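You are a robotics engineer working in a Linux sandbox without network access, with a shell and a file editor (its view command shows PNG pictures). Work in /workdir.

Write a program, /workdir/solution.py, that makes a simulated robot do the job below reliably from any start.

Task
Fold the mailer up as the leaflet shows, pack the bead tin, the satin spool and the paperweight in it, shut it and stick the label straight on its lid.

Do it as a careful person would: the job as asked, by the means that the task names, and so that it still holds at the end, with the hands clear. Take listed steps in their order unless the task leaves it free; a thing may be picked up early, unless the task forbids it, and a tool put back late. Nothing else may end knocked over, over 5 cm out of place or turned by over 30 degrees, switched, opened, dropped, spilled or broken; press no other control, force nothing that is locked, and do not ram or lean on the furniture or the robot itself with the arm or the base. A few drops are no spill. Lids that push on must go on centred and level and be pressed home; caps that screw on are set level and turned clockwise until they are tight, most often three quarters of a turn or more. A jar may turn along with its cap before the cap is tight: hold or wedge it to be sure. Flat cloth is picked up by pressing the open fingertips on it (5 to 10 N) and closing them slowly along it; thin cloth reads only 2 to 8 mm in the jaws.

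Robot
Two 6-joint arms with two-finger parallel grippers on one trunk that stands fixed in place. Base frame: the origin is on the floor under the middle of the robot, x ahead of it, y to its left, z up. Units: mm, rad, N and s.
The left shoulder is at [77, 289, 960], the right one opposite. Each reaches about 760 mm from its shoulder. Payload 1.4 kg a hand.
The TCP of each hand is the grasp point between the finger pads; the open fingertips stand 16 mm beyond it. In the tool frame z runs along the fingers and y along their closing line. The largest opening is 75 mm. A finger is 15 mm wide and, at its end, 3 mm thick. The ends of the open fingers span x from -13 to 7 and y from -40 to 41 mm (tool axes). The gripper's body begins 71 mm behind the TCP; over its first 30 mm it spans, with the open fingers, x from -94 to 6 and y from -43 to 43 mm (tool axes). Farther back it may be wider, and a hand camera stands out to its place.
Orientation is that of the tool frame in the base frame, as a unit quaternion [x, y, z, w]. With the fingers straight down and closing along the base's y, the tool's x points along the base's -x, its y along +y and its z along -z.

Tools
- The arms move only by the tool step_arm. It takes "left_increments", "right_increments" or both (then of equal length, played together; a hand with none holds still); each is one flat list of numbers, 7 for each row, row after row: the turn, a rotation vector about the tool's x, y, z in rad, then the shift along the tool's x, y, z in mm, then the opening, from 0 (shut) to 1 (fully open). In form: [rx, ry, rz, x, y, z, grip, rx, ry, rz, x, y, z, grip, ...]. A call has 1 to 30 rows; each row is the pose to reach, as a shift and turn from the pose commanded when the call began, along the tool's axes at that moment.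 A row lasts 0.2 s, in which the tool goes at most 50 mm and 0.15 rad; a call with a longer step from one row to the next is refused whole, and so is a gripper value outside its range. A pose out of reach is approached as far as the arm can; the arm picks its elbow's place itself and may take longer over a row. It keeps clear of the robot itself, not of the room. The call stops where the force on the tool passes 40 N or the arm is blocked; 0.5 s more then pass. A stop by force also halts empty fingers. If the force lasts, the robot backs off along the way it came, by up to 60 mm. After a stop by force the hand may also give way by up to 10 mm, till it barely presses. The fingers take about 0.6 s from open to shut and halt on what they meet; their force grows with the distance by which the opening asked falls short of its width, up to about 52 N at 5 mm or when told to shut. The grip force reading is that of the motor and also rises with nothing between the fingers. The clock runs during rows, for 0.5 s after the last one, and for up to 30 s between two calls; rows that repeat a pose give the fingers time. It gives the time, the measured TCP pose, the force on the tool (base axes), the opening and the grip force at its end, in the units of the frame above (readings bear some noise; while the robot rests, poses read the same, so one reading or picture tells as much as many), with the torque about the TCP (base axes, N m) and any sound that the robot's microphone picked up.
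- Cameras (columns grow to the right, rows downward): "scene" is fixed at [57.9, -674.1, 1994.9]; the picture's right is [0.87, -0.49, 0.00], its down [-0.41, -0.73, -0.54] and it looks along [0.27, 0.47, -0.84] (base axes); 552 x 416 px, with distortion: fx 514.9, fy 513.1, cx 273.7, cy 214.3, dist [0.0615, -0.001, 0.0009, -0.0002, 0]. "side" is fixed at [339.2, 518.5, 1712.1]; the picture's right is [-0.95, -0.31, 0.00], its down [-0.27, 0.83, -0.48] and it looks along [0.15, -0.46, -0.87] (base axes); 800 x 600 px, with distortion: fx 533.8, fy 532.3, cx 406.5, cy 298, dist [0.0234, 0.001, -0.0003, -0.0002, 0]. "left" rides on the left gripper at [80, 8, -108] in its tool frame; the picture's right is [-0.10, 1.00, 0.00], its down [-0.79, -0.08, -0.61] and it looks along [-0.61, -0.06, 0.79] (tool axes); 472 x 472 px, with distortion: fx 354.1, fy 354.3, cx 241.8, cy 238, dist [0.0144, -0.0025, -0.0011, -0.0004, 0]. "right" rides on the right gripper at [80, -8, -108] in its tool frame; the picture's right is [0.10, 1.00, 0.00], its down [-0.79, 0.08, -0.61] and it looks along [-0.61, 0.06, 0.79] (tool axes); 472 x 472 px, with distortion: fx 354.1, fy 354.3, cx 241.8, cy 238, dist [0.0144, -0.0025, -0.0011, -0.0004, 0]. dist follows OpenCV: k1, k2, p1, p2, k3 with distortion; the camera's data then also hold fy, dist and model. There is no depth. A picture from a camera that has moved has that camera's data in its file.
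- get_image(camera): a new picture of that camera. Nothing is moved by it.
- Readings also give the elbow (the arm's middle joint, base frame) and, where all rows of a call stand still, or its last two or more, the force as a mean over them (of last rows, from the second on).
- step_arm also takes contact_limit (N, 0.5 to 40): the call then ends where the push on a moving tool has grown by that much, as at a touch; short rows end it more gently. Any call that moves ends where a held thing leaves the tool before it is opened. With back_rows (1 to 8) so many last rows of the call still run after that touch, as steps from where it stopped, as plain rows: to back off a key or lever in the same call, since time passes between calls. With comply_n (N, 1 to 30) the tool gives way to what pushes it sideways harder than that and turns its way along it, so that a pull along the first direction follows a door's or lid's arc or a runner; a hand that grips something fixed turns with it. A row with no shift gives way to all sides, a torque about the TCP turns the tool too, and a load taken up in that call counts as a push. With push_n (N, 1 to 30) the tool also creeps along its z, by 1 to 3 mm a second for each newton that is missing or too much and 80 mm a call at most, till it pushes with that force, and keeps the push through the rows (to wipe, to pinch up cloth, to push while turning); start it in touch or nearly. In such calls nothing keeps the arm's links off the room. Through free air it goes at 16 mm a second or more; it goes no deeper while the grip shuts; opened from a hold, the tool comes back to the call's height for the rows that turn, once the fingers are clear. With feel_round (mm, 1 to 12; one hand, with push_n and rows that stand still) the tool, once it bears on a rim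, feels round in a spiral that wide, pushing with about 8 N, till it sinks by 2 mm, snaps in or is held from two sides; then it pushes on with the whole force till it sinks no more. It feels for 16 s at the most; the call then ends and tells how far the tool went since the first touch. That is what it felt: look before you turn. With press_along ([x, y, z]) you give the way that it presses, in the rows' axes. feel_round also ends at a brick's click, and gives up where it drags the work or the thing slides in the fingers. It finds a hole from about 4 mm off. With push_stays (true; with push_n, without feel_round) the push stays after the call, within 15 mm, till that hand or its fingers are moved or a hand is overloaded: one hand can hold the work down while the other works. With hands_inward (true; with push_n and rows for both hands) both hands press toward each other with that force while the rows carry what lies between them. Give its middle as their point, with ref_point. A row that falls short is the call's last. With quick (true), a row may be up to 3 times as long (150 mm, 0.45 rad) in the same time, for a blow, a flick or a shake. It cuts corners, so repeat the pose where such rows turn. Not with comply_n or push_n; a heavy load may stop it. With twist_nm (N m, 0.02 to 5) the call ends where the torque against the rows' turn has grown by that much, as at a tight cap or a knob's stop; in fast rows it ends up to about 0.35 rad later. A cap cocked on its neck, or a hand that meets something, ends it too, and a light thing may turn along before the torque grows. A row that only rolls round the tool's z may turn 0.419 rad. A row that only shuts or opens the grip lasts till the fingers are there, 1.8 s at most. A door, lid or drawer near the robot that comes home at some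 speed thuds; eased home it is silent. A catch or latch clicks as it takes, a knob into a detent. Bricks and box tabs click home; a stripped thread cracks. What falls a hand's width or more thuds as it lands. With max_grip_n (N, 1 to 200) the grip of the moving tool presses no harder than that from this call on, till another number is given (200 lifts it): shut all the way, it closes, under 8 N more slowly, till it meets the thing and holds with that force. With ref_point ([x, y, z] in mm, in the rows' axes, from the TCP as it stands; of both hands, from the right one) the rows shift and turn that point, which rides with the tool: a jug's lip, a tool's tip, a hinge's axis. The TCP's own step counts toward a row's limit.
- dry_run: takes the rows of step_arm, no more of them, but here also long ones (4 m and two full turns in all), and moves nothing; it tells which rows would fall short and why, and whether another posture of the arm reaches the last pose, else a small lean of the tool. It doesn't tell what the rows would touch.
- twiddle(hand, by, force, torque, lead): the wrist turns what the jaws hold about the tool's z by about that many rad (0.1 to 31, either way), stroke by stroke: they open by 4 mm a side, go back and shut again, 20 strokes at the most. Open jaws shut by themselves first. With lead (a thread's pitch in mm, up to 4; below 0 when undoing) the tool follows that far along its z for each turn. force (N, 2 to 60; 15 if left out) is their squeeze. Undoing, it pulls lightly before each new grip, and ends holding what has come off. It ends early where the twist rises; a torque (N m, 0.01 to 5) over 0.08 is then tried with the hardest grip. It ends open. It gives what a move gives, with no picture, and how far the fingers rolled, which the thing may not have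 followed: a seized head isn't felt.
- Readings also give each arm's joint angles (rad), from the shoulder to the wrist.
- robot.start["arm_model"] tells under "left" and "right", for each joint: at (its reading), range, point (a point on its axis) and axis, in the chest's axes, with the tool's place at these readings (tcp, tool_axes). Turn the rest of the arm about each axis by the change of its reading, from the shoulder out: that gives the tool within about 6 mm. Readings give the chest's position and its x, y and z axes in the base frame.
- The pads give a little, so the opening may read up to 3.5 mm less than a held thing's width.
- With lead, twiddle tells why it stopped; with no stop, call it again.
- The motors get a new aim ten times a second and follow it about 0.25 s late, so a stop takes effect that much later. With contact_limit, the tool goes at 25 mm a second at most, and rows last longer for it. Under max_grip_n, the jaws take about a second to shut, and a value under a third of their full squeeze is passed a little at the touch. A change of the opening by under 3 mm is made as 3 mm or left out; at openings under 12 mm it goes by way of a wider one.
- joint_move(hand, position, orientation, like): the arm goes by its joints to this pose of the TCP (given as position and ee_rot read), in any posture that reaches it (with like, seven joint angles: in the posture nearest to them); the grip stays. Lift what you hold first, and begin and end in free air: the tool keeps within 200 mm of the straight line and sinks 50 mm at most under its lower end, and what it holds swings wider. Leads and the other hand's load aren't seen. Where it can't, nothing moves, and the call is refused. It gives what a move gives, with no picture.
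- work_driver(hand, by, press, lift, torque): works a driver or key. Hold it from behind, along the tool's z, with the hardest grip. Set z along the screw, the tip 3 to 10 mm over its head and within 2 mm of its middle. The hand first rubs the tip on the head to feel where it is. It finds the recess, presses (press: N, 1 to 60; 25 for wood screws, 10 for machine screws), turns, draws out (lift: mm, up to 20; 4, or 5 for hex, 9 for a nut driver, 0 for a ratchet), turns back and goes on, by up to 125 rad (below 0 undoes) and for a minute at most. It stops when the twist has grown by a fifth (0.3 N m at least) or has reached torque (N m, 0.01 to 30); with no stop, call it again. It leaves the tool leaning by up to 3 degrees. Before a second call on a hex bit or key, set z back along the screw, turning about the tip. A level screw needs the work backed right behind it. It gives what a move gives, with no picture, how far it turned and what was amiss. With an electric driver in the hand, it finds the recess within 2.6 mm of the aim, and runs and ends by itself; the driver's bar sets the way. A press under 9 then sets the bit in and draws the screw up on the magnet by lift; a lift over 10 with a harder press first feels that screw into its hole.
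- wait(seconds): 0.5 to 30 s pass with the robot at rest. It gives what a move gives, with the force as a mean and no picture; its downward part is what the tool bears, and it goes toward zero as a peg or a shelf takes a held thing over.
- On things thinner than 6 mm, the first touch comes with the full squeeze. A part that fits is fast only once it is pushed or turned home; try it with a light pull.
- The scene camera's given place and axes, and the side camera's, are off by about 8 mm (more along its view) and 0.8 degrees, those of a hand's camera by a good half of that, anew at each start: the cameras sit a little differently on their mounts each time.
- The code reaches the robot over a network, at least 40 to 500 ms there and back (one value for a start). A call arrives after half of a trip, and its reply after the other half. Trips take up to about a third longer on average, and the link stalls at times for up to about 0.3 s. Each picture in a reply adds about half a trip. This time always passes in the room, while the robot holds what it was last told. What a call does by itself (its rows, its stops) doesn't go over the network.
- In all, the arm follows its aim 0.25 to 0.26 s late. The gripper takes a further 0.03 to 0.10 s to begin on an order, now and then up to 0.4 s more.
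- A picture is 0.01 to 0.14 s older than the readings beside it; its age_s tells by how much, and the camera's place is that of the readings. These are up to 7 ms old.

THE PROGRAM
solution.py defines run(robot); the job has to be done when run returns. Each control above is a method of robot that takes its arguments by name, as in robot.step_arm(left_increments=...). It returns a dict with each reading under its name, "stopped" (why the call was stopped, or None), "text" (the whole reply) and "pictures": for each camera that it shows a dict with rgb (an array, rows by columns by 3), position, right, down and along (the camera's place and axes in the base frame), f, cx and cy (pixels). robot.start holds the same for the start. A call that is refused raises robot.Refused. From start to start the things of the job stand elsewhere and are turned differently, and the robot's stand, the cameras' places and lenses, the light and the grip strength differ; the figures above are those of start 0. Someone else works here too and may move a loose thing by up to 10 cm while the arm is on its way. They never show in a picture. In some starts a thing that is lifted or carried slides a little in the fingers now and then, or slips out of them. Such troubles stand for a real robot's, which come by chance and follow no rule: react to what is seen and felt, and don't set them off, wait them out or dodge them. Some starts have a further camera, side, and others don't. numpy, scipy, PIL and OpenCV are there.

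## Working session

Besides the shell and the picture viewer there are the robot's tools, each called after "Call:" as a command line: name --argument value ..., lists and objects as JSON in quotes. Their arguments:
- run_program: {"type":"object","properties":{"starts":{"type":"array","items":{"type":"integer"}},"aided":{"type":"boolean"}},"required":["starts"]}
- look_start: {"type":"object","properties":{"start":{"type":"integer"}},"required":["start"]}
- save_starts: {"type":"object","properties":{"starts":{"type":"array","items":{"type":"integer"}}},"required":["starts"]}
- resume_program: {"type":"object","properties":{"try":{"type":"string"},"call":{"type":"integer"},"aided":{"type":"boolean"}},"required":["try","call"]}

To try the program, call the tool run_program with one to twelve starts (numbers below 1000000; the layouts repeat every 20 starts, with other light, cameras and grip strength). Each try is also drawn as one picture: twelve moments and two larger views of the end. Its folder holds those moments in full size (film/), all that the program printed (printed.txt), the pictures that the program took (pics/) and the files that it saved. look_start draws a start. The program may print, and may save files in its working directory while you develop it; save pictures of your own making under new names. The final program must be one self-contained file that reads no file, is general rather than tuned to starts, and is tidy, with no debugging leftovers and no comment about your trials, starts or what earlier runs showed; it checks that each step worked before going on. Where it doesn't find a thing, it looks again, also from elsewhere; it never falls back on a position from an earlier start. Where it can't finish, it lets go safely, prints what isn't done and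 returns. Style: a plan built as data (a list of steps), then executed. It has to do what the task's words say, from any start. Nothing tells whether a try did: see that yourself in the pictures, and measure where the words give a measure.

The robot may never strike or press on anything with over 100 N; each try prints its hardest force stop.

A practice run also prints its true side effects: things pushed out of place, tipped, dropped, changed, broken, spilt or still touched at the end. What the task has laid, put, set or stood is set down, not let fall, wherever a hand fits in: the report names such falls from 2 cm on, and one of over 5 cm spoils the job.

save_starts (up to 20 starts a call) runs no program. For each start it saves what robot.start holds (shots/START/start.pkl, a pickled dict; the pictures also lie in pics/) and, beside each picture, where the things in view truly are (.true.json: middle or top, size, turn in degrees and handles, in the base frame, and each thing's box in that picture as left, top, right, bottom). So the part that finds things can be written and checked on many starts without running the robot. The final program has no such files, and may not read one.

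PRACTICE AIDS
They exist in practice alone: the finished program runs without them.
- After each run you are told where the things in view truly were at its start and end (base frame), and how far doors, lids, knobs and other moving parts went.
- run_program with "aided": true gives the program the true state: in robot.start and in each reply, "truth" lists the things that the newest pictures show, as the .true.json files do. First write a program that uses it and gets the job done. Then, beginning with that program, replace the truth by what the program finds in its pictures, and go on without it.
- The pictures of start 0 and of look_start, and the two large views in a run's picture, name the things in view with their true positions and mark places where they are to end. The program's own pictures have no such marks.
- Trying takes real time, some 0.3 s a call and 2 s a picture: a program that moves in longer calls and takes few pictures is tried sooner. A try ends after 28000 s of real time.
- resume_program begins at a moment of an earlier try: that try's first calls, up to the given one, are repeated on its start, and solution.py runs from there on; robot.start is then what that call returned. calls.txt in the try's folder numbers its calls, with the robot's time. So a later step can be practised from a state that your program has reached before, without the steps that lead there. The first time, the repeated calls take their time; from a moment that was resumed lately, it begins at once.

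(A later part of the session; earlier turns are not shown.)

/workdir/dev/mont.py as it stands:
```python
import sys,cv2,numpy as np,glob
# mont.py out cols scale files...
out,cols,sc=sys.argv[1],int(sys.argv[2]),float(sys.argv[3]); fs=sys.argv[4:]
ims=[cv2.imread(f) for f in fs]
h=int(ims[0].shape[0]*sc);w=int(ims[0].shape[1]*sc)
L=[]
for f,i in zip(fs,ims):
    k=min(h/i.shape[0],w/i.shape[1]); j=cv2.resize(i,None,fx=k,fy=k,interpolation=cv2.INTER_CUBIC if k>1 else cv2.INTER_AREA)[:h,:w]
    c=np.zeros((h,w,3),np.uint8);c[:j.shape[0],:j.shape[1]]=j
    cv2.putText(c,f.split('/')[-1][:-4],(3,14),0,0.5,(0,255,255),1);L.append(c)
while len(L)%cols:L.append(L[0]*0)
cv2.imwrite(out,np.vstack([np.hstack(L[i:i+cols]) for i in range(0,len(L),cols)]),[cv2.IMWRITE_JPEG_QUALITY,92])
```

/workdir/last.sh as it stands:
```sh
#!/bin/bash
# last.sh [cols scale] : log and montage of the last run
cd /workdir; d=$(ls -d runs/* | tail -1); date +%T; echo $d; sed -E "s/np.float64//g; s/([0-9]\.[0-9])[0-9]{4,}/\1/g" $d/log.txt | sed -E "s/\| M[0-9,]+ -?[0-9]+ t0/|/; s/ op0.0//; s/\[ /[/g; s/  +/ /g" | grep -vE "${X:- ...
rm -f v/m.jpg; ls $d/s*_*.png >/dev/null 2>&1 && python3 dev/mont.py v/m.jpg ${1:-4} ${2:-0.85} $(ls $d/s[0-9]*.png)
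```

Call:
resume_program --try "071_start14" --call 436 --aided true

```text
start 14: the program ran to its end; ended at 1341 s after 42 calls; force stops 0; side effects: none; picture: runs/072_start14/film.png
truly, at the start (base frame, mm): mailer middle [356.0, 108.0, 741.0], turned -88.0 degrees; bead tin middle [399.0, -214.0, 758.0], turned -74.0 degrees; mailer inside top [360.0, 108.0, 743.0], turned -88.0 degrees; satin spool middle [312.0, -230.0, 758.0], turned -74.0 degrees; paperweight middle [482.0, -185.0, 758.0], turned -68.0 degrees; label middle [371.0, 424.0, 815.0], turned -107.0 degrees; mailer left outer wall middle [352.0, 228.0, 741.0], turned to -0.0 degrees (shut 90.0, open 0.0); mailer left wall top middle [350.0, 263.0, 741.0], turned to 0.0 degrees (shut 90.0, open 0.0); mailer left front ear middle [268.0, 213.0, 741.0], turned to -0.0 degrees (shut 90.0, open 0.0); mailer left back ear middle [436.0, 220.0, 741.0], turned to 0.0 degrees (shut 90.0, open 0.0); mailer front wall middle [271.0, 105.0, 741.0], turned to 0.0 degrees (shut 90.0, open 0.0); mailer left inner wall middle [349.0, 297.0, 741.0], turned to 0.0 degrees (shut 90.0, open 0.0); mailer back wall middle [442.0, 111.0, 741.0], turned to -0.0 degrees (shut 90.0, open 0.0); mailer left lid wing middle [522.0, 215.0, 741.0], turned to 0.0 degrees (shut 90.0, open 0.0); mailer lid middle [526.0, 115.0, 741.0], turned to -0.0 degrees (shut 90.0, open 0.0); mailer right outer wall middle [361.0, -12.0, 741.0], turned to -0.0 degrees (shut 90.0, open 0.0)
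truly, at the end (base frame, mm): mailer middle [358.0, 67.0, 741.0], turned -118.0 degrees; bead tin middle [374.0, 99.0, 770.0], turned -72.0 degrees; satin spool middle [342.0, 40.0, 752.0], turned -72.0 degrees; paperweight middle [372.0, 97.0, 752.0], turned -27.0 degrees; label middle [371.0, 424.0, 815.0], turned -107.0 degrees; label feeder middle [408.0, 412.0, 777.0], turned -107.0 degrees; order picking board middle [398.0, -209.0, 744.0], turned -74.0 degrees; mailer left wall top middle [397.0, 143.0, 805.0], turned to 89.2 degrees (shut 90.0, open 0.0); mailer left lid wing middle [453.0, 131.0, 857.0], turned to 0.0 degrees (shut 90.0, open 0.0); mailer left outer wall middle [399.0, 146.0, 773.0], turned to 89.6 degrees (shut 90.0, open 0.0); mailer left inner wall middle [395.0, 140.0, 774.0], turned to 90.2 degrees (shut 90.0, open 0.0); mailer left back ear middle [424.0, 129.0, 772.0], turned to 89.5 degrees (shut 90.0, open 0.0); mailer front wall middle [310.0, 93.0, 773.0], turned to 89.4 degrees (shut 90.0, open 0.0); mailer right lid wing middle [361.0, -47.0, 857.0], turned to 0.7 degrees (shut 90.0, open 0.0); mailer tuck flap middle [409.0, 41.0, 937.0], turned to 0.2 degrees (shut 90.0, open 0.0); mailer lid middle [407.0, 42.0, 857.0], turned to -0.9 degrees (shut 90.0, open 0.0)
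truly, parts that move: mailer left outer wall turns from 90 (shut) to 0 (open) degrees: -0 at the start, -0.1 to 90.4 on the way, 89.6 at the end; mailer left wall top turns from 90 (shut) to 0 (open) degrees: 0 at the start, -0.5 to 99.5 on the way, 89.2 at the end; mailer left front ear turns from 90 (shut) to 0 (open) degrees: -0 at the start, -0 to 90 on the way, 89.5 at the end; mailer left back ear turns from 90 (shut) to 0 (open) degrees: 0 at the start, 0 to 90 on the way, 89.5 at the end; mailer front wall turns from 90 (shut) to 0 (open) degrees: 0 at the start, 0 to 89.4 on the way, 89.4 at the end; mailer left inner wall turns from 90 (shut) to 0 (open) degrees: 0 at the start, 0 to 106.8 on the way, 90.2 at the end; mailer back wall turns from 90 (shut) to 0 (open) degrees: -0 at the start, -0 to 89.5 on the way, 89.5 at the end; mailer left lid wing turns from 90 (shut) to 0 (open) degrees: 0 at the start, 0 to 0.1 on the way, 0 at the end
```

```bash
cd /workdir; N=100 X='^ pin |push|lag|slide|snap|best_key|stroke|state' W=200 ./last.sh 4 0.7
```

```text
05:18:14
runs/072_start14
440 pinched l at[-55.7 0.3 41.8] err[-0.2 1.5 -1.2] felt[-0. -0.4 -0.3] op2.5 | M387,-3,744 0 t3 Rwt=89.2 Lwt=89.2 Row=89.6 Lfe=89.5 Low=89.6 Liw=90.2 Lbe=89.5 fw=89.4 bw=89.5
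441 dragged l at[-77.3 97.5 42.4] err[-1.7 -0.5 -0.5] felt[0.5 -0. -1.3] op2.5 | M358,68,745 -28 t3 
 place ((5.6), 'tuck')
447 at r at[228.8 -164.4 15.2] err[-0.1 0.4 -1.3] felt[-0.2 -0.6 1.2] op75.0 | Riw=90.2
448 grip r at[230.5 -162.9 15.5] err[1.6 1.8 -1. ] felt[-0.2 -0.6 0.7] op47.6 | 
449 up r at[227.8 -164.6 84.5] err[-1.2 0.2 -1.9] felt[0.1 -0.4 0.8] op47.6 | 
 travel right -5 tuck
452 over r at[-3.6 33.1 19.3] err[-1.6 0.1 -0.9] felt[0.1 0.2 -0.2] op47.6 | 
453 down r at[-2.4 34.8 10.8] err[-2. 1.8 4.6] felt[0.3 0.8 -1.8] op47.6 | 
454 out r at[-12.7 32.9 87.4] err[-0.7 -0.1 -2.8] felt[0.2 -0.6 1.1] op56.6 | 
 items [('bead tin', array([169.5, -229.3, 18. ]), -74.0, 0), ('satin spool', array([100.2, -284.2, 18. ]), -74.0, 0), ('paperweight', array([-0.8, 33.5, 12. ]), -27.0, 0), ('label', array([-154.8, 32
 place ((2.2), 'tuck')
459 at r at[99.2 -285.3 14.3] err[-1.7 0.7 -2.8] felt[-0. -1. 2.7] op74.5 | 
460 grip r at[99.7 -285.4 14.2] err[-1.2 0.7 -3. ] felt[-0.3 -1.1 3.7] op49.0 | 
461 up r at[100.8 -285.7 85.9] err[-0.1 0.4 -1.3] felt[-0.2 -0.5 1.5] op49.0 | 
463 over r at[-4.2 -32.9 20. ] err[-2.2 0.1 -0.2] felt[0.2 -0.4 0.7] op49.0 | 
464 down r at[-2.2 -33.7 6. ] err[-2.4 -0.6 0.6] felt[0.3 0.3 -0.5] op49.0 | 
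465 out r at[-11.7 -33.7 89.1] err[0.3 -0.7 -1.1] felt[0.1 -0.3 0.6] op58.2 | 
 items [('bead tin', array([168.1, -228.9, 18. ]), -74.0, 0), ('satin spool', array([-1.5, -31.4, 12. ]), -72.0, 0), ('paperweight', array([-1.7, 33.1, 12. ]), -27.0, 0), ('label', array([-156.1, 321.
 place ((6.5), 'lid')
470 at r at[166.4 -230.2 14.4] err[-2.5 -0.5 -2.3] felt[0.1 -0.5 1.7] op75.0 | 
471 grip r at[168.8 -228.4 14.4] err[-0.1 1.3 -2.3] felt[-0.4 -0.9 2.6] op46.9 | 
472 up r at[167.1 -230.3 82.8] err[-1.8 -0.5 -3.9] felt[-0. -0.4 1.7] op46.9 | 
474 over r at[-3.4 33.4 37.2] err[-1.4 0.4 -1. ] felt[0. -0.3 0.6] op46.9 | 
475 down r at[-2.5 34.1 25.7] err[-1.9 1.5 1.5] felt[0.2 0.2 -0.6] op46.9 | 
476 out r at[-12.4 33.1 88.4] err[-0.4 0.1 -1.8] felt[0.2 -0.5 0.7] op55.9 | 
 items [('bead tin', array([-0.9, 35.8, 30. ]), -72.0, 0), ('satin spool', array([-1.5, -31.4, 12. ]), -72.0, 0), ('paperweight', array([-1.7, 33.1, 12. ]), -27.0, 0), ('label', array([-156.1, 321.3, 
== ckpt packed call 478 t 1340.7
```

View /workdir/v/m.jpg

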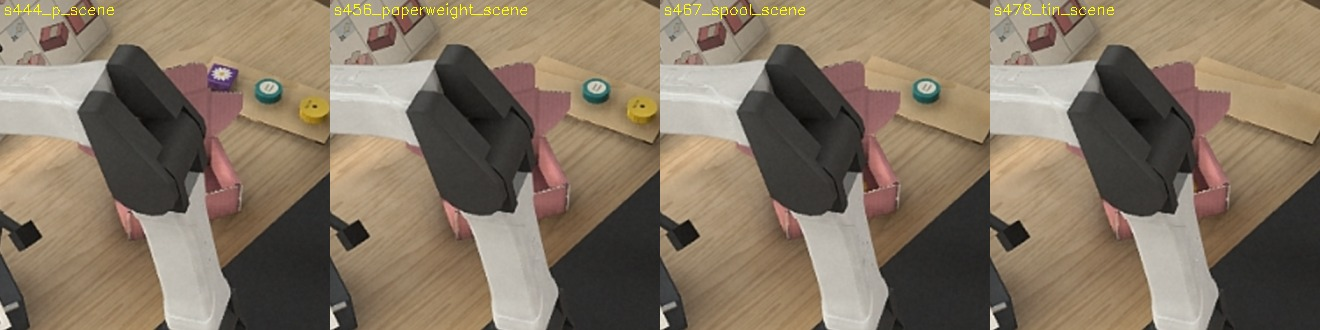

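```bash
cd /workdir && wc -l src/*.py dev/*.py && cat src/10_geom.py src/20_arm.py
```

```text
   100 src/10_geom.py
    62 src/15_cam.py
   254 src/20_arm.py
   121 src/30_blank.py
   130 src/32_model.py
    62 src/40_job.py
   134 src/50_moves.py
   410 src/60_fold.py
    23 src/70_pack.py
    25 dev/cam.py
    26 dev/e1.py
    28 dev/e2.py
    11 dev/e3.py
     3 dev/e4.py
     5 dev/e5.py
     9 dev/e6.py
    27 dev/e7.py
   144 dev/help.py
     9 dev/kfit.py
    31 dev/kin.py
    51 dev/lib0.py
    44 dev/mock.py
    12 dev/mont.py
    14 dev/off.py
    17 dev/prim.py
    41 dev/shape.py
  1793 total
"""Fold the mailer, pack it, shut it and label it.

Units are mm, degrees (for card and hand angles) and rad (for joints). The flat blank serves as the target by which
both arms and all cameras are calibrated; from then on poses are those of the true fingertips.
"""
import copy
from functools import partial
from itertools import product

import cv2
import numpy as np
from scipy.ndimage import map_coordinates
from scipy.optimize import least_squares
from scipy.spatial import cKDTree
from scipy.spatial.transform import Rotation, Slerp

TABLE = 740.0                       # height of the table's top
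X, Y, Z = np.eye(3)


class Failed(Exception):
    """A step did not do what it should."""


class Slipped(Failed):
    """What the fingers held has left them."""


# ---------------------------------------------------------------- geometry

def vec(*v):
    return np.array(v, float)


def unit(v):
    return v / (np.linalg.norm(v, axis=-1, keepdims=True) + 1e-12)


def turn(axis, degrees):
    return Rotation.from_rotvec(np.radians(degrees) * unit(np.asarray(axis, float))).as_matrix()


def exp_rot(v):
    return Rotation.from_rotvec(v).as_matrix()


def log_rot(R):
    return Rotation.from_matrix(R).as_rotvec()


def sind(a):
    return np.sin(np.radians(a))


def cosd(a):
    return np.cos(np.radians(a))


def wrap(degrees, period=360.0):
    return (degrees + period / 2) % period - period / 2


class Pose:
    """A rigid placement: pose(points) maps points out of it, a * b chains two."""

    def __init__(self, p=(0, 0, 0), R=np.eye(3)):
        self.p, self.R = np.array(p, float), np.array(R, float)

    def __call__(self, points):
        return np.asarray(points, float) @ self.R.T + self.p

    def __mul__(self, other):
        return Pose(self(other.p), self.R @ other.R)

    def inv(self):
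        return Pose(-self.R.T @ self.p, self.R.T)

    def shifted(self, d):
        return Pose(self.p + d, self.R)

    def towards(self, other, t):
        return Pose(self.p + (other.p - self.p) * t, self.R @ exp_rot(log_rot(self.R.T @ other.R) * t))

    @property
    def yaw(self):
        return np.degrees(np.arctan2(self.R[1, 0], self.R[0, 0]))


def flat(x, y, yaw, z=TABLE):
    return Pose((x, y, z), turn(Z, yaw))


def hinge(point, axis, degrees):
    R = turn(axis, degrees)
    return Pose(point - R @ point, R)


def hand(yaw=0.0, lean=0.0, towards=0.0):
    """Fingers down and turned by yaw (at 0 the camera looks along x), then leant so that they point to a bearing."""
    return turn(turn(Z, towards) @ -Y, lean) @ turn(Z, yaw) @ np.diag([-1.0, 1.0, -1.0])


# ---------------------------------------------------------------- arms

TIP = vec(0, 0, 16)                 # the fingertips, from the TCP
PAD = vec(0, 0, -11)                # where the pads bear, from the fingertips
OPENING = 75.0
PINS = 60.0, 32.0                   # the openings of a hand that holds the mailer down
STICTION = vec(2, 6, 4, 4, 4, 4) / 1000       # how far each joint stays behind its aim
STIFFNESS = vec(75, 75, 72, 15.5, 11, 10) * 1000    # of the motors, in N mm a rad
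FLEX = vec(2, 0.8, 2.2, 5, 9, 10) / 1e6             # of the links, which the readings don't show, in rad a N mm
BACKLASH = vec(2, 1, 0, 0, 0.3, 0.3) / 1000   # how far each link stays behind its motor
# What is calibrated, as (expected value, spread): joint zeros; turn and shift of the camera's mount; turn and shift of
# the arm's foot; give of the joints under the arm's weight.
ARM_PRIOR = np.array([(0, .03)] * 3 + [(0, .07)] * 3 + [(0, .005)] * 3 + [(0, 3.5)] * 3 + [(0, .01), (-.015, .015), (0, .03)]
                     + [(0, 20)] * 3 + [(.006, .005), (.025, .012), (.13, .05), (.22, .08)]).T


class Press:
    """A force that the hand is to exert at a point given from the fingertips, in the hand's axes."""

    def __init__(self, force=(0, 0, 0), at=(0, 0, 0), torque=(0, 0, 0)):
        self.force, self.at, self.torque = np.array([force, at, torque], float)

    def wrench(self, pose):
        return np.r_[self.force, np.cross(pose.R @ self.at, self.force) + self.torque]


class Key:
    """One moment of a stroke: the fingertips' pose and opening, what they press with, the panels' angles then, and
    by how many degrees the touch is aslant to the way that the panel goes."""

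    def __init__(self, pose, opening, press=Press(), angles=None, slant=0.0):
        self.pose, self.opening, self.press, self.angles, self.slant = pose, opening, press, angles, slant
        self.holds = False          # whether the fingertip must be found to hold an edge here
        self.pinch = False          # whether the fingers are to shut here
        self.peak = False           # whether the stroke has done its work here

    def shifted(self, d):
        return Key(self.pose.shifted(d), self.opening, angles=self.angles)

    def aimed(self, off):
        return Key(self.pose.shifted(off), self.opening, self.press, self.angles)

    def backed(self, distance):
        return self.shifted(-distance * self.pose.R[:, 2])


class Arm:
    """Kinematics of one arm, as its motors read them and as they truly are."""

    def __init__(self, start, name):
        model = start["arm_model"][name]
        chest = Pose(start["chest position"], np.array(start["chest axes"]).T)
        self.name, self.side = name, 1 if name == "left" else -1
        self.joints = [i for i, a in enumerate(model["axis"]) if np.any(a)]
        self.zero, self.limits = np.array(model["at"])[self.joints], np.array(model["range"])[self.joints]
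        self.points = chest(model["point"])[self.joints]
        self.axes = unit(np.array(model["axis"])[self.joints] @ chest.R.T)
        self.cross = np.array([np.cross(np.eye(3), a) for a in self.axes])
        self.tool = chest * Pose(model["tcp"], Rotation.from_matrix(np.array(model["tool_axes"]).T).as_matrix())
        self.mount = self.tool.inv() * Camera(start["pictures"][name]).pose
        self.errors = ARM_PRIOR[0].copy()
        self.q = self.zero.copy()           # as last read
        self.aim = self.zero.copy()         # where the joints should be
        self.sent = self.tool               # the pose last commanded
        self.drift = np.zeros(6)            # which way each joint last went, -1 to 1
        self.trim = np.zeros(6)             # added to the aim to make up for what the readings show
        self.grip = 1.0
        self.load = 0.0                     # the radius of what the fingers carry
        self.wrench = np.zeros(6)           # the force and torque that the hand is told to exert

    def chain(self, q):
        """TCP place and axes, joint places and joint axes, for any array of joint readings."""
        R, t = np.eye(3), np.zeros(3)
        points, axes = np.empty(q.shape + (3,)), np.empty(q.shape + (3,))
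        d = (q - self.zero)[..., None, None]
        turns = np.eye(3) + np.sin(d) * self.cross + (1 - np.cos(d)) * (self.cross @ self.cross)
        for j in range(6):
            points[..., j, :], axes[..., j, :] = R @ self.points[j] + t, R @ self.axes[j]
            R = R @ turns[..., j, :, :]
            t = points[..., j, :] - R @ self.points[j]
        return R @ self.tool.p + t, R @ self.tool.R, points, axes

    def true_chain(self, q, drift=0.0, errors=None):
        """The same for the true arm, with the fingertips' place for the TCP's."""
        e = self.errors if errors is None else errors
        p, R, points, axes = self.chain(q)
        load = np.zeros(q.shape)
        for centre, last, mass in ((points[..., 2, :], 2, 1.5), (points[..., 3, :], 3, 1.2), (p - R @ vec(44, 0, 110), 5, 1)):
            arm = centre[..., None, :] - points[..., :last, :]
            load[..., :last] += mass * (arm[..., 0] * axes[..., :last, 1] - arm[..., 1] * axes[..., :last, 0]) / 1000
        p, R, points, axes = self.chain(q + e[:6] + load * np.r_[0, e[18:22], 0] - drift * BACKLASH)
        foot, about = exp_rot(e[12:15]), vec(380, 100, TABLE)
        shift = about - foot @ about + e[15:18]
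        return (p + R @ TIP) @ foot.T + shift, foot @ R, points @ foot.T + shift, axes @ foot.T

    def true_mount(self, errors=None):
        """The camera, from the fingertips."""
        e = self.errors if errors is None else errors
        return Pose(self.mount.p + e[9:12] - TIP, exp_rot(e[6:9]) @ self.mount.R)

    def torques(self, q, wrench):
        tip, _, points, axes = self.true_chain(q)
        return (np.cross(axes, tip[..., None, :] - points) * wrench[..., None, :3] + axes * wrench[..., None, 3:]).sum(axis=-1)

    def give(self, q, wrench):
        """How far the joints' aims must lead for the hand to exert this."""
        return self.torques(q, wrench) * (1 / STIFFNESS + FLEX)

    @property
    def pose(self):
        return Pose(*self.true_chain(self.q - FLEX * self.torques(self.q, self.wrench), self.drift)[:2])

    @property
    def felt(self):
        """The force that the fingertips exert, from how far the joints are behind their aims."""
        torques = (self.aim + self.give(self.aim, self.wrench) - self.q) * STIFFNESS
        levers = self.torques(self.q, np.eye(6)[:3]).T
        weights = 1 / (STICTION * STIFFNESS + 0.1 * np.abs(torques))
        return np.linalg.lstsq(levers * weights[:, None], torques * weights, rcond=None)[0]

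    @property
    def goal(self):
        return Pose(*self.true_chain(self.aim)[:2])

    def solve(self, poses, q=None):
        """Joint readings that bring the fingertips to these poses, and how far each is from the joints' ends."""
        p, R = np.array([a.p for a in poses]), np.array([a.R for a in poses])
        q = np.broadcast_to(self.aim if q is None else q, (len(poses), 6)).copy()
        size, busy = np.full(len(q), np.inf), np.arange(len(q))
        for _ in range(40):
            at, axes_at, points, axes = self.true_chain(q[busy])
            miss = np.c_[(p[busy] - at) / 200, log_rot(R[busy] @ axes_at.swapaxes(1, 2))]
            before, size[busy] = size[busy], np.linalg.norm(miss, axis=1)
            J = np.concatenate([np.cross(axes, at[:, None] - points) / 200, axes], axis=2)
            damping = (1e-4 + 0.05 * size[busy])[:, None, None] * np.eye(6)
            step = np.linalg.solve(J @ J.swapaxes(1, 2) + damping, J @ miss[..., None])[..., 0]
            q[busy] += step / np.maximum(1, np.abs(step).max(axis=1, keepdims=True) / 0.4)
            busy = busy[(size[busy] > 2e-4) & (size[busy] < 0.97 * before)]
            if not len(busy):
                break
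        room = np.minimum(q - self.limits[:, 0], self.limits[:, 1] - q)
        room[:, 2] = np.minimum(room[:, 2], q[:, 2] - 0.3)
        return q, np.where(size < 2e-3, room.min(axis=1), -1.0)

    def posture(self, poses):
        """Solve from the arm's usual posture, turned towards each pose."""
        d = np.array([a.p for a in poses]) - self.points[0]
        q = np.tile(vec(0, 0.7, 1.4, 0.9, 1.57, 0), (len(poses), 1))
        q[:, 0] = np.arctan2(d[:, 1], d[:, 0]) * self.axes[0, 2]
        return self.solve(poses, q)

    def line(self, *stops, step=30.0, swing=7.0):
        """Rows along straight lines. A stop is a pose, or else an opening in mm or a Press for the poses after it."""
        poses, grips, wrenches, last, grip, wrench, press = [], [], [], self.goal, self.grip, self.wrench, None
        for stop in stops:
            if isinstance(stop, Press):
                press = stop
            elif not isinstance(stop, Pose):
                grip = min(1.0, stop / OPENING)
            else:
                after = wrench if press is None else press.wrench(stop)
                angle = np.degrees(np.linalg.norm(log_rot(last.R.T @ stop.R)))
                n = int(np.ceil(max(np.linalg.norm(stop.p - last.p) / step, angle / swing, np.abs(after - wrench)[:3].max() / 4, 1e-3)))
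                poses += [last.towards(stop, (i + 1) / n) for i in range(n)]
                grips += [grip] * n
                wrenches += list(np.linspace(wrench, after, n + 1)[1:])
                last, wrench = stop, after
        q, room = self.posture(poses)
        if room.min() < 0.03:
            raise Failed(f"the {self.name} hand cannot reach {poses[room.argmin()].p.round()}")
        return list(zip(q, grips, wrenches))

    def sweep(self, pose, opening=None):
        """Rows that turn the joints evenly to a pose."""
        (q,), (room,) = self.posture([pose])
        if room < 0.03:
            raise Failed(f"the {self.name} hand cannot reach {pose.p.round()}")
        return self.sweep_joints(q, opening=opening)

    def sweep_joints(self, *stops, opening=None):
        """Rows that turn the joints evenly through these readings, easing off and in."""
        grip, path = self.grip if opening is None else min(1.0, opening / OPENING), np.array([self.aim, *stops])
        gone = np.r_[0, np.cumsum((np.abs(np.diff(path, axis=0)) * vec(1, 1, 1, 0.8, 0.8, 0.7)).max(axis=1) + 1e-6)]
        t = np.linspace(0, 1, 4 + int(gone[-1] / 0.075))[1:]
        return [(q, grip, np.zeros(6)) for q in np.transpose([np.interp(t * t * (3 - 2 * t) * gone[-1], gone, j) for j in path.T])]

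    def commands(self, rows):
        """The TCP poses to send for these rows: ahead of their aims by what the joints stick and give."""
        out, aim, drift, last = [], self.aim, self.drift, self.sent
        for q, grip, wrench in rows:
            drift = np.clip(drift + (q - aim) / 0.002, -1, 1)
            pose = Pose(*self.chain(q + drift * STICTION + self.give(q, wrench) + self.trim)[:2])
            n = int(max(np.linalg.norm(pose.p - last.p) / 48, np.linalg.norm(log_rot(last.R.T @ pose.R)) / 0.145)) + 1
            out += [(last.towards(pose, (i + 1) / n), grip, q, drift, wrench) for i in range(n)]
            aim, last = q, pose
        return out


class Machine:
    """The robot: plays rows on both arms and keeps their state."""

    def __init__(self, robot):
        self.robot, self.reply = robot, robot.start
        self.left, self.right = self.arms = [Arm(robot.start, name) for name in ("left", "right")]
        self.read(robot.start)

    def read(self, reply):
        self.reply = reply
        for arm in self.arms:
            tcp = Pose(reply[arm.name + "_position"], Rotation.from_quat(reply[arm.name + "_ee_rot"]).as_matrix())
            arm.q = np.array(reply[arm.name + "_joint angles"])[arm.joints]
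            p, R, points, axes = arm.chain(arm.q)
            J = np.c_[np.cross(axes, p - points) / 0.1, axes / 0.001].T
            miss = np.r_[(tcp.p - p) / 0.1, log_rot(tcp.R @ R.T) / 0.001]
            arm.q += np.linalg.solve(J.T @ J + np.eye(6) / 0.001 ** 2, J.T @ miss)
            arm.tcp, arm.opening = tcp, reply[arm.name + "_opening"]
            arm.force = np.array(reply[arm.name + "_contact_force"])

    def play(self, rows, **options):
        """Play {arm: rows} together; the shorter list waits at its end. Tells what was heard."""
        plans = {arm: arm.commands(r) for arm, r in rows.items()}
        count, heard = max(map(len, plans.values())), ""
        for first in range(0, count, 30):
            args = {}
            for arm, plan in plans.items():
                part = (plan + plan[-1:] * count)[first:min(count, first + 30)]
                steps = [(arm.sent.inv() * pose, grip) for pose, grip, *_ in part]
                args[arm.name + "_increments"] = [float(v) for s, grip in steps for v in (*log_rot(s.R), *s.p, grip)]
                arm.sent, arm.grip, arm.aim, arm.drift, arm.wrench = part[-1]
            self.read(self.robot.step_arm(**args, **options))
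            heard += str(self.reply["text"].partition("heard:")[2].split("\n")[0])
            if self.reply["stopped"] or "out of reach" in self.reply["text"]:
                for arm in plans:
                    arm.sent, arm.aim, arm.trim, arm.wrench = arm.tcp, arm.q.copy(), np.zeros(6), np.zeros(6)
                if "held thing left" in str(self.reply["stopped"]):
                    raise Slipped(self.reply["stopped"])
                raise Failed(f"the arm stopped short: {self.reply['stopped'] or 'out of reach'}")
        return heard

    def move(self, arm, *stops, step=30.0, swing=7.0, **options):
        return self.play({arm: arm.line(*stops, step=step, swing=swing)}, **options)

    def settle(self):
        """Wait till the arms have stopped swinging."""
        for _ in range(5):
            before = np.array([arm.q for arm in self.arms])
            self.read(self.robot.wait(seconds=0.6))
            if np.abs(before - [arm.q for arm in self.arms]).max() < 0.0015:
                break

    def picture(self, name):
        return Camera(self.robot.get_image(camera=name)["pictures"][name])
```

```bash
cd /workdir && cat src/30_blank.py src/32_model.py
```

```text
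# ---------------------------------------------------------------- the mailer
# Its frame: the origin is under the middle of the floor, x points to the lid, y to the left.

CARD = 2.2
HALF_X, HALF_Y, WALL, LID = 54.0, 88.3, 63.0, 104.5
EAR_Y, WING_Y, ROLL = 84.7, 76.5, 6.7
# Cut edges of the left half of the flat blank, with the card on their right.
CUTS = [[(-106.6, 0), (-108, 5.4), (-112, 9.4), (-117.4, 10.8), (-117.4, 86)],
        [(-115, 89), (-114, 108.6), (-99.1, 135.1), (-61, 135.1)], [(-55.8, 137), (-55.8, 151)],
        [(-51.6, 160), (-48.6, 219.4), (-41, 219.4)], [(-15, 219.4), (15, 219.4)], [(41, 219.4), (48.6, 219.4), (51.6, 160)],
        [(55.8, 151), (55.8, 137)], [(61, 135.1), (99.1, 135.1), (114, 108.6), (115, 92)],
        [(122.2, 92), (129.4, 103), (138.7, 113), (162.8, 131), (196.1, 131), (214.9, 78.2)],
        [(226, 72.8), (265, 72.5), (278.5, 58), (278.5, 0)]]
SLOTS = [[(x, 79.9), (x + 21.1, 79.9), (x + 21.1, 83.5), (x, 83.5), (x, 79.9)] for x in (17.7, -38.8)]


def edge_points(lines, spacing=3.0):
    """Points on the top face along these cuts and their mirror images, with the cuts' directions and outward normals."""
    points, along = [], []
    for line in lines:
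        for a, b in zip(np.array(line), np.array(line)[1:]):
            n = max(1, int(np.linalg.norm(b - a) / spacing))
            points += [(*(a + (b - a) * (i + 1) / (n + 1)), CARD) for i in range(n)]
            along += [(*unit(b - a), 0)] * n
    return [np.vstack([v, v * vec(1, -1, 1)]) for v in (np.array(points), np.array(along), np.cross(Z, along))]


FLAT_EDGES = edge_points(CUTS + SLOTS)


def flat_edges(camera, blank, reach):
    """The flat blank's edges that a picture shows: points in the blank's frame, pixels and normals."""
    points, along, outward = FLAT_EDGES
    found, pixels, normals = camera.card_edges(blank(points), along @ blank.R.T, outward @ blank.R.T, reach)
    return points[found], pixels[found], normals[found]


def place_camera(camera, blank, seeds, reaches, spread=(0.04, 8.0)):
    """Move a camera till the flat blank's outline fits its picture: (share of the edges that fit, camera, edges)."""
    def moved(v):
        return camera.at(camera.pose * Pose(v[3:] * spread[1], exp_rot(v[:3] * spread[0])))

    fits = []
    for v in seeds:
        for reach in reaches:
            points, pixels, normals = flat_edges(moved(v), blank, reach)
            fit = least_squares(lambda v: np.r_[((moved(v).project(blank(points)) - pixels) * normals).sum(axis=1),
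                                                v * min(1, reach / 12)], v, loss="cauchy", f_scale=reach / 5, max_nfev=6)
            v = fit.x
        good = np.abs(fit.fun[:-6]) < 1.2
        in_view = np.sum(moved(v).sample(1 - camera.hidden, blank(FLAT_EDGES[0])[None]) > 0)
        fits.append((good.sum() / max(in_view, 120), moved(v), (points[good], pixels[good], normals[good])))
        if fits[-1][0] > 0.85:
            break
    return max(fits, key=lambda fit: fit[0])


def spot_blank(cameras):
    """The flat blank's rough pose, by sliding its shape over the fixed cameras' views of the table."""
    size, low = 4.0, vec(-150, -650)
    grid = np.stack(np.meshgrid(low[0] + size * np.arange(300), low[1] + size * np.arange(370), [TABLE], indexing="ij"), -1)[:, :, 0]
    evidence = np.zeros(grid.shape[:2], np.float32)
    for camera in cameras:
        pink, seen = camera.sample(camera.pink, grid), camera.sample(1 - camera.hidden, grid) > 0
        table = np.median(pink[100:200, 60:300][seen[100:200, 60:300]])
        evidence += np.where(seen, np.clip((pink - table - 0.28) / 0.12, -1, 1), 0)
    half = np.vstack(CUTS)
    outline = np.vstack([half, half[::-1] * (1, -1)])
    best = (-np.inf,)
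    for yaw in range(-60, 61, 2):
        shape = np.zeros((151, 151), np.uint8)
        cv2.fillPoly(shape, [np.int32((outline @ turn(Z, yaw)[:2, :2].T / size + 75)[:, ::-1].round())], 1)
        template = 2.0 * shape - cv2.dilate(shape, np.ones((11, 11)))
        score = cv2.matchTemplate(evidence, template.astype(np.float32), cv2.TM_CCORR) / shape.sum()
        i, j = np.unravel_index(score.argmax(), score.shape)
        best = max(best, (score[i, j], *grid[i + 75, j + 75, :2], yaw))
    return best[0], flat(*best[1:])


# ---------------------------------------------------------------- calibration

FINGER_ENDS = np.array([(6, -39, -1.0), (6, 39, -1.0)])      # the open fingers' corners that a hand's camera sees


def finger_ends(cameras, mount):
    """The pixels of the open fingers' ends, from what stays dark in all of a hand's pictures."""
    grey = np.percentile([c.rgb.max(axis=2) / np.median(c.rgb[:150].max(axis=2)) for c in cameras], 65, axis=0)
    ends = []
    for u0, v0 in cameras[0].at(mount).project(FINGER_ENDS).round().astype(int):
        window = grey[v0 - 45:v0 + 50, u0 - 40:u0 + 40]
        dark, light = np.percentile(window, 4), np.median(window[:6])
        _, labels, stats, _ = cv2.connectedComponentsWithStats((window < (dark + light) / 2).astype(np.uint8))
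        finger = max(set(labels[-1]) - {0}, key=lambda i: stats[i, 4])
        top = stats[finger, 1]
        u = int(round(np.nonzero(labels[top:top + 4] == finger)[1].mean()))
        end = window[top - 4:top + 5, u - 8:u + 9]
        cover = np.clip((np.median(end[:2]) - end) / (np.median(end[:2]) - end[-1].min()), 0, 1)
        cover[cover < 0.15] = 0
        ends.append((u0 - 40 + u + (cover[:8] * np.arange(-8, 9)).sum() / cover[:8].sum(),
                     v0 - 45 + top + 4.5 - cover[:, 7:10].mean(axis=1).sum()))
    return np.array(ends)


def fit_arm(arm, views, blank, ends=None):
    """Set the arm's errors so that its views of the blank, and of its own fingers, fit. Gives the misfit in pixels."""
    q, drift = np.array([v[0] for v in views]), np.array([v[1] for v in views])

    def misfit(u):
        errors = ARM_PRIOR[0] + u * ARM_PRIOR[1]
        mount, out = arm.true_mount(errors), [u]
        for p, R, (_, _, camera, (points, pixels, normals)) in zip(*arm.true_chain(q, drift, errors)[:2], views):
            out.append(((camera.at(Pose(p, R) * mount).project(blank(points[::3])) - pixels[::3]) * normals[::3]).sum(axis=1) / 3)
        if ends is not None:
            out.append((views[0][2].at(mount).project(FINGER_ENDS) - ends).ravel() / 0.15)
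        return np.concatenate(out)

    fit = least_squares(misfit, (arm.errors - ARM_PRIOR[0]) / ARM_PRIOR[1], max_nfev=10)
    arm.errors = ARM_PRIOR[0] + fit.x * ARM_PRIOR[1]
    return 3 * np.sqrt(np.mean(fit.fun[len(arm.errors):] ** 2))


def panel_table():
    """Each panel, parents first: (parent, the middle of its crease, the bearing it lies out along, its outline)."""
    def both(*half):
        return [*half, *[(x, -y) for x, y in half[::-1]]]

    panels = {"floor": (None, (0, 0), 0, both((-HALF_X, HALF_Y), (HALF_X, HALF_Y))),
              "front wall": ("floor", (-HALF_X, 0), 180, both((-117.4, 86), (-HALF_X, 86))),
              "back wall": ("floor", (HALF_X, 0), 0, both((HALF_X, 86), (117, 86))),
              "lid": ("back wall", (117, 0), 0, both((117, 77.5), (221.5, 77.5))),
              "tuck": ("lid", (221.5, 0), 0, both((221.5, 72.7), (265, 72.5), (278.5, 58)))}
    ear = [(56.5, EAR_Y), (115, EAR_Y), (114, 108.6), (99.1, 135.1), (57, 135.1)]
    wing = [(118, WING_Y), (122.2, 92), (129.4, 103), (138.7, 113), (162.8, 131), (196.1, 131), (215.5, WING_Y)]
    for side, s in (("left", 1), ("right", -1)):
        for name, parent, (x, y), outline in (
                ("front ear", "front wall", (-85.5, EAR_Y), [(-x, y) for x, y in ear]),
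                ("back ear", "back wall", (85.5, EAR_Y), ear),
                ("outer wall", "floor", (0, HALF_Y), [(-55.8, HALF_Y), (-55.8, 151.3), (55.8, 151.3), (55.8, HALF_Y)]),
                ("wall top", side + " outer wall", (0, 151.3), [(-53, 151.3), (-52, 158), (52, 158), (53, 151.3)]),
                ("inner wall", side + " wall top", (0, 158), [(-51.6, 158), (-48.6, 219.4), (48.6, 219.4), (51.6, 158)]),
                ("lid wing", "lid", (170, WING_Y), wing)):
            panels[f"{side} {name}"] = (parent, (x, s * y), s * 90, [(x, s * y) for x, y in outline])
    return panels


PANELS = panel_table()
COVER = [(117, 76), (265, 73), (278.5, 58), (278.5, -58), (265, -73), (117, -76)]     # the lid with its flap unfolded


def crease_frame(name):
    """A crease's frame in the flat blank: x runs out along the panel, y along the crease."""
    _, (x, y), bearing, _ = PANELS[name]
    return flat(x, y, bearing, CARD / 2)


def strength(name):
    """The moment at which a crease yields, in N mm."""
    outline = crease_frame(name).inv()(np.c_[PANELS[name][3], np.zeros(len(PANELS[name][3]))])
    return 1.3 * np.ptp(outline[outline[:, 0] < 3, 1])


def rest_after(peak):
    """Card springs back: where a crease rests after it has been folded this far."""
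    return 0.575 * (peak - 10)


def peak_for(rest):
    return 10 + rest / 0.575


def panel_poses(box, angles):
    """For each panel, the pose that takes the flat blank's points to where that panel has them."""
    poses = {"floor": box}
    for name, (parent, *_) in list(PANELS.items())[1:]:
        crease = crease_frame(name)
        poses[name] = poses[parent] * hinge(crease.p, -crease.R[:, 1], angles[name])
    return poses


# ---------------------------------------------------------------- keeping clear

class Slab:
    """A convex outline with a thickness, as something to keep clear of."""

    def __init__(self, pose, outline, low, high):
        corners = np.array(outline, float)
        normals = unit((np.roll(corners, -1, axis=0) - corners) @ np.array([[0, -1.0], [1, 0]]))
        self.normals = normals * np.sign(((corners - corners.mean(axis=0)) * normals).sum(axis=1))[:, None]
        self.pose, self.offsets, self.low, self.high = pose, (corners * self.normals).sum(axis=1), low, high

    def distance(self, points):
        p = (points - self.pose.p) @ self.pose.R
        across, up = (p[..., :2] @ self.normals.T - self.offsets).max(axis=-1), np.maximum(self.low - p[..., 2], p[..., 2] - self.high)
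        return np.hypot(np.maximum(across, 0), np.maximum(up, 0)) + np.minimum(np.maximum(across, up), 0)


def block(pose, half_x, half_y, height):
    return Slab(pose, [(half_x, half_y), (half_x, -half_y), (-half_x, -half_y), (-half_x, half_y)], -50, height)


PLINTH = block(flat(-22, 0, 0), 200, 430, 128)      # the robot's own stand
TRUNK = block(flat(-60, 0, 0), 200, 400, 330)


HANDS = np.array([hand(yaw, lean, towards * 360 / count) for yaw in np.arange(-135, 136, 22.5)
                  for lean, count in ((0, 1), (17, 8), (34, 12), (50, 16), (66, 16)) for towards in range(count)])


def hand_balls(side):
    """Balls that fill a shut hand, from its fingertips: x, y, z, radius, and the share of the opening they move by."""
    balls = [(x, s * r, z, r, s / 2) for z, r, n in ((-13, 3.3, 3), (-23, 4.7, 3), (-35, 6.5, 3), (-49, 9, 3), (-63, 12, 3))
             for x in np.linspace(0.75 * z - 6 + r, 6 - r, n) for s in (-1, 1)]
    balls += [(x, s * 32, -85, 11, s / 8) for x in (-83, -55, -28, -1) for s in (-1, 0, 1)]
    balls += [(-44, 0, z, 30, 0) for z in (-120, -150)] + [(88, side * 8, -131, 21, 0), (55, side * 5, -118, 14, 0), (20, 0, -110, 16, 0)]
    return np.array(balls)


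FINGER_BALLS = 30                                   # how many of them belong to the fingers


def arm_balls(arm, rows, sent=False):
    """Centres (row, ball, 3) and radii of the balls that fill a hand and its arm: as they are, or as commanded."""
    q = np.array([row[0] for row in rows])
    tip, R, joints, axes = arm.true_chain(q)
    if sent:
        tip, R, joints, axes = arm.chain(q + arm.give(q, np.array([row[2] for row in rows])))
        tip = tip + R @ TIP
    balls, openings = hand_balls(arm.side), OPENING * np.array([row[1] for row in rows])
    local = balls[:, :3] + openings[:, None, None] * balls[:, 4:] * Y
    wrist = tip - R @ vec(44, 0, 182)
    links = [tip - R @ vec(0, 0, 5 if arm.load else 100), wrist, joints[:, 4], joints[:, 4] + 0.8 * (joints[:, 4] - wrist), (wrist + joints[:, 3]) / 2]
    links += [joints[:, a] + t * (joints[:, a - 1] - joints[:, a]) for a in (3, 2) for t in (0, 0.2, 0.4, 0.6, 0.8)]
    centres = np.concatenate([tip[:, None] + local @ R.swapaxes(1, 2), np.stack(links, axis=1)], axis=1)
    return centres, np.r_[balls[:, 3], arm.load, 32, 32, 42, 34, np.full(10, 40.0)]


def gap(mine, theirs):
    """For each row of one set of balls, the least gap to any row of another."""
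    (centres, radii), (others, sizes) = mine, theirs
    points = centres.reshape(-1, 3)
    gaps = [cKDTree(others[:, sizes == size].reshape(-1, 3)).query(points)[0] - size for size in np.unique(sizes)]
    return (np.min(gaps, axis=0).reshape(centres.shape[:2]) - radii).min(axis=1)


def finger_edges(opening, side):
    """Points along the edges of one finger, from the middle between the fingertips, and the edges' directions."""
    s = np.r_[np.arange(0, 30, 0.75), np.arange(30, 68, 2)]
    edges = np.array([np.c_[x, side * (opening / 2 + y), -s] for x in (6 + 0 * s, -6 - 0.75 * s) for y in (0 * s, 2.7 + 0.28 * s)])
    return np.stack([edges, unit(np.gradient(edges, axis=1))]).reshape(2, -1, 3)
```

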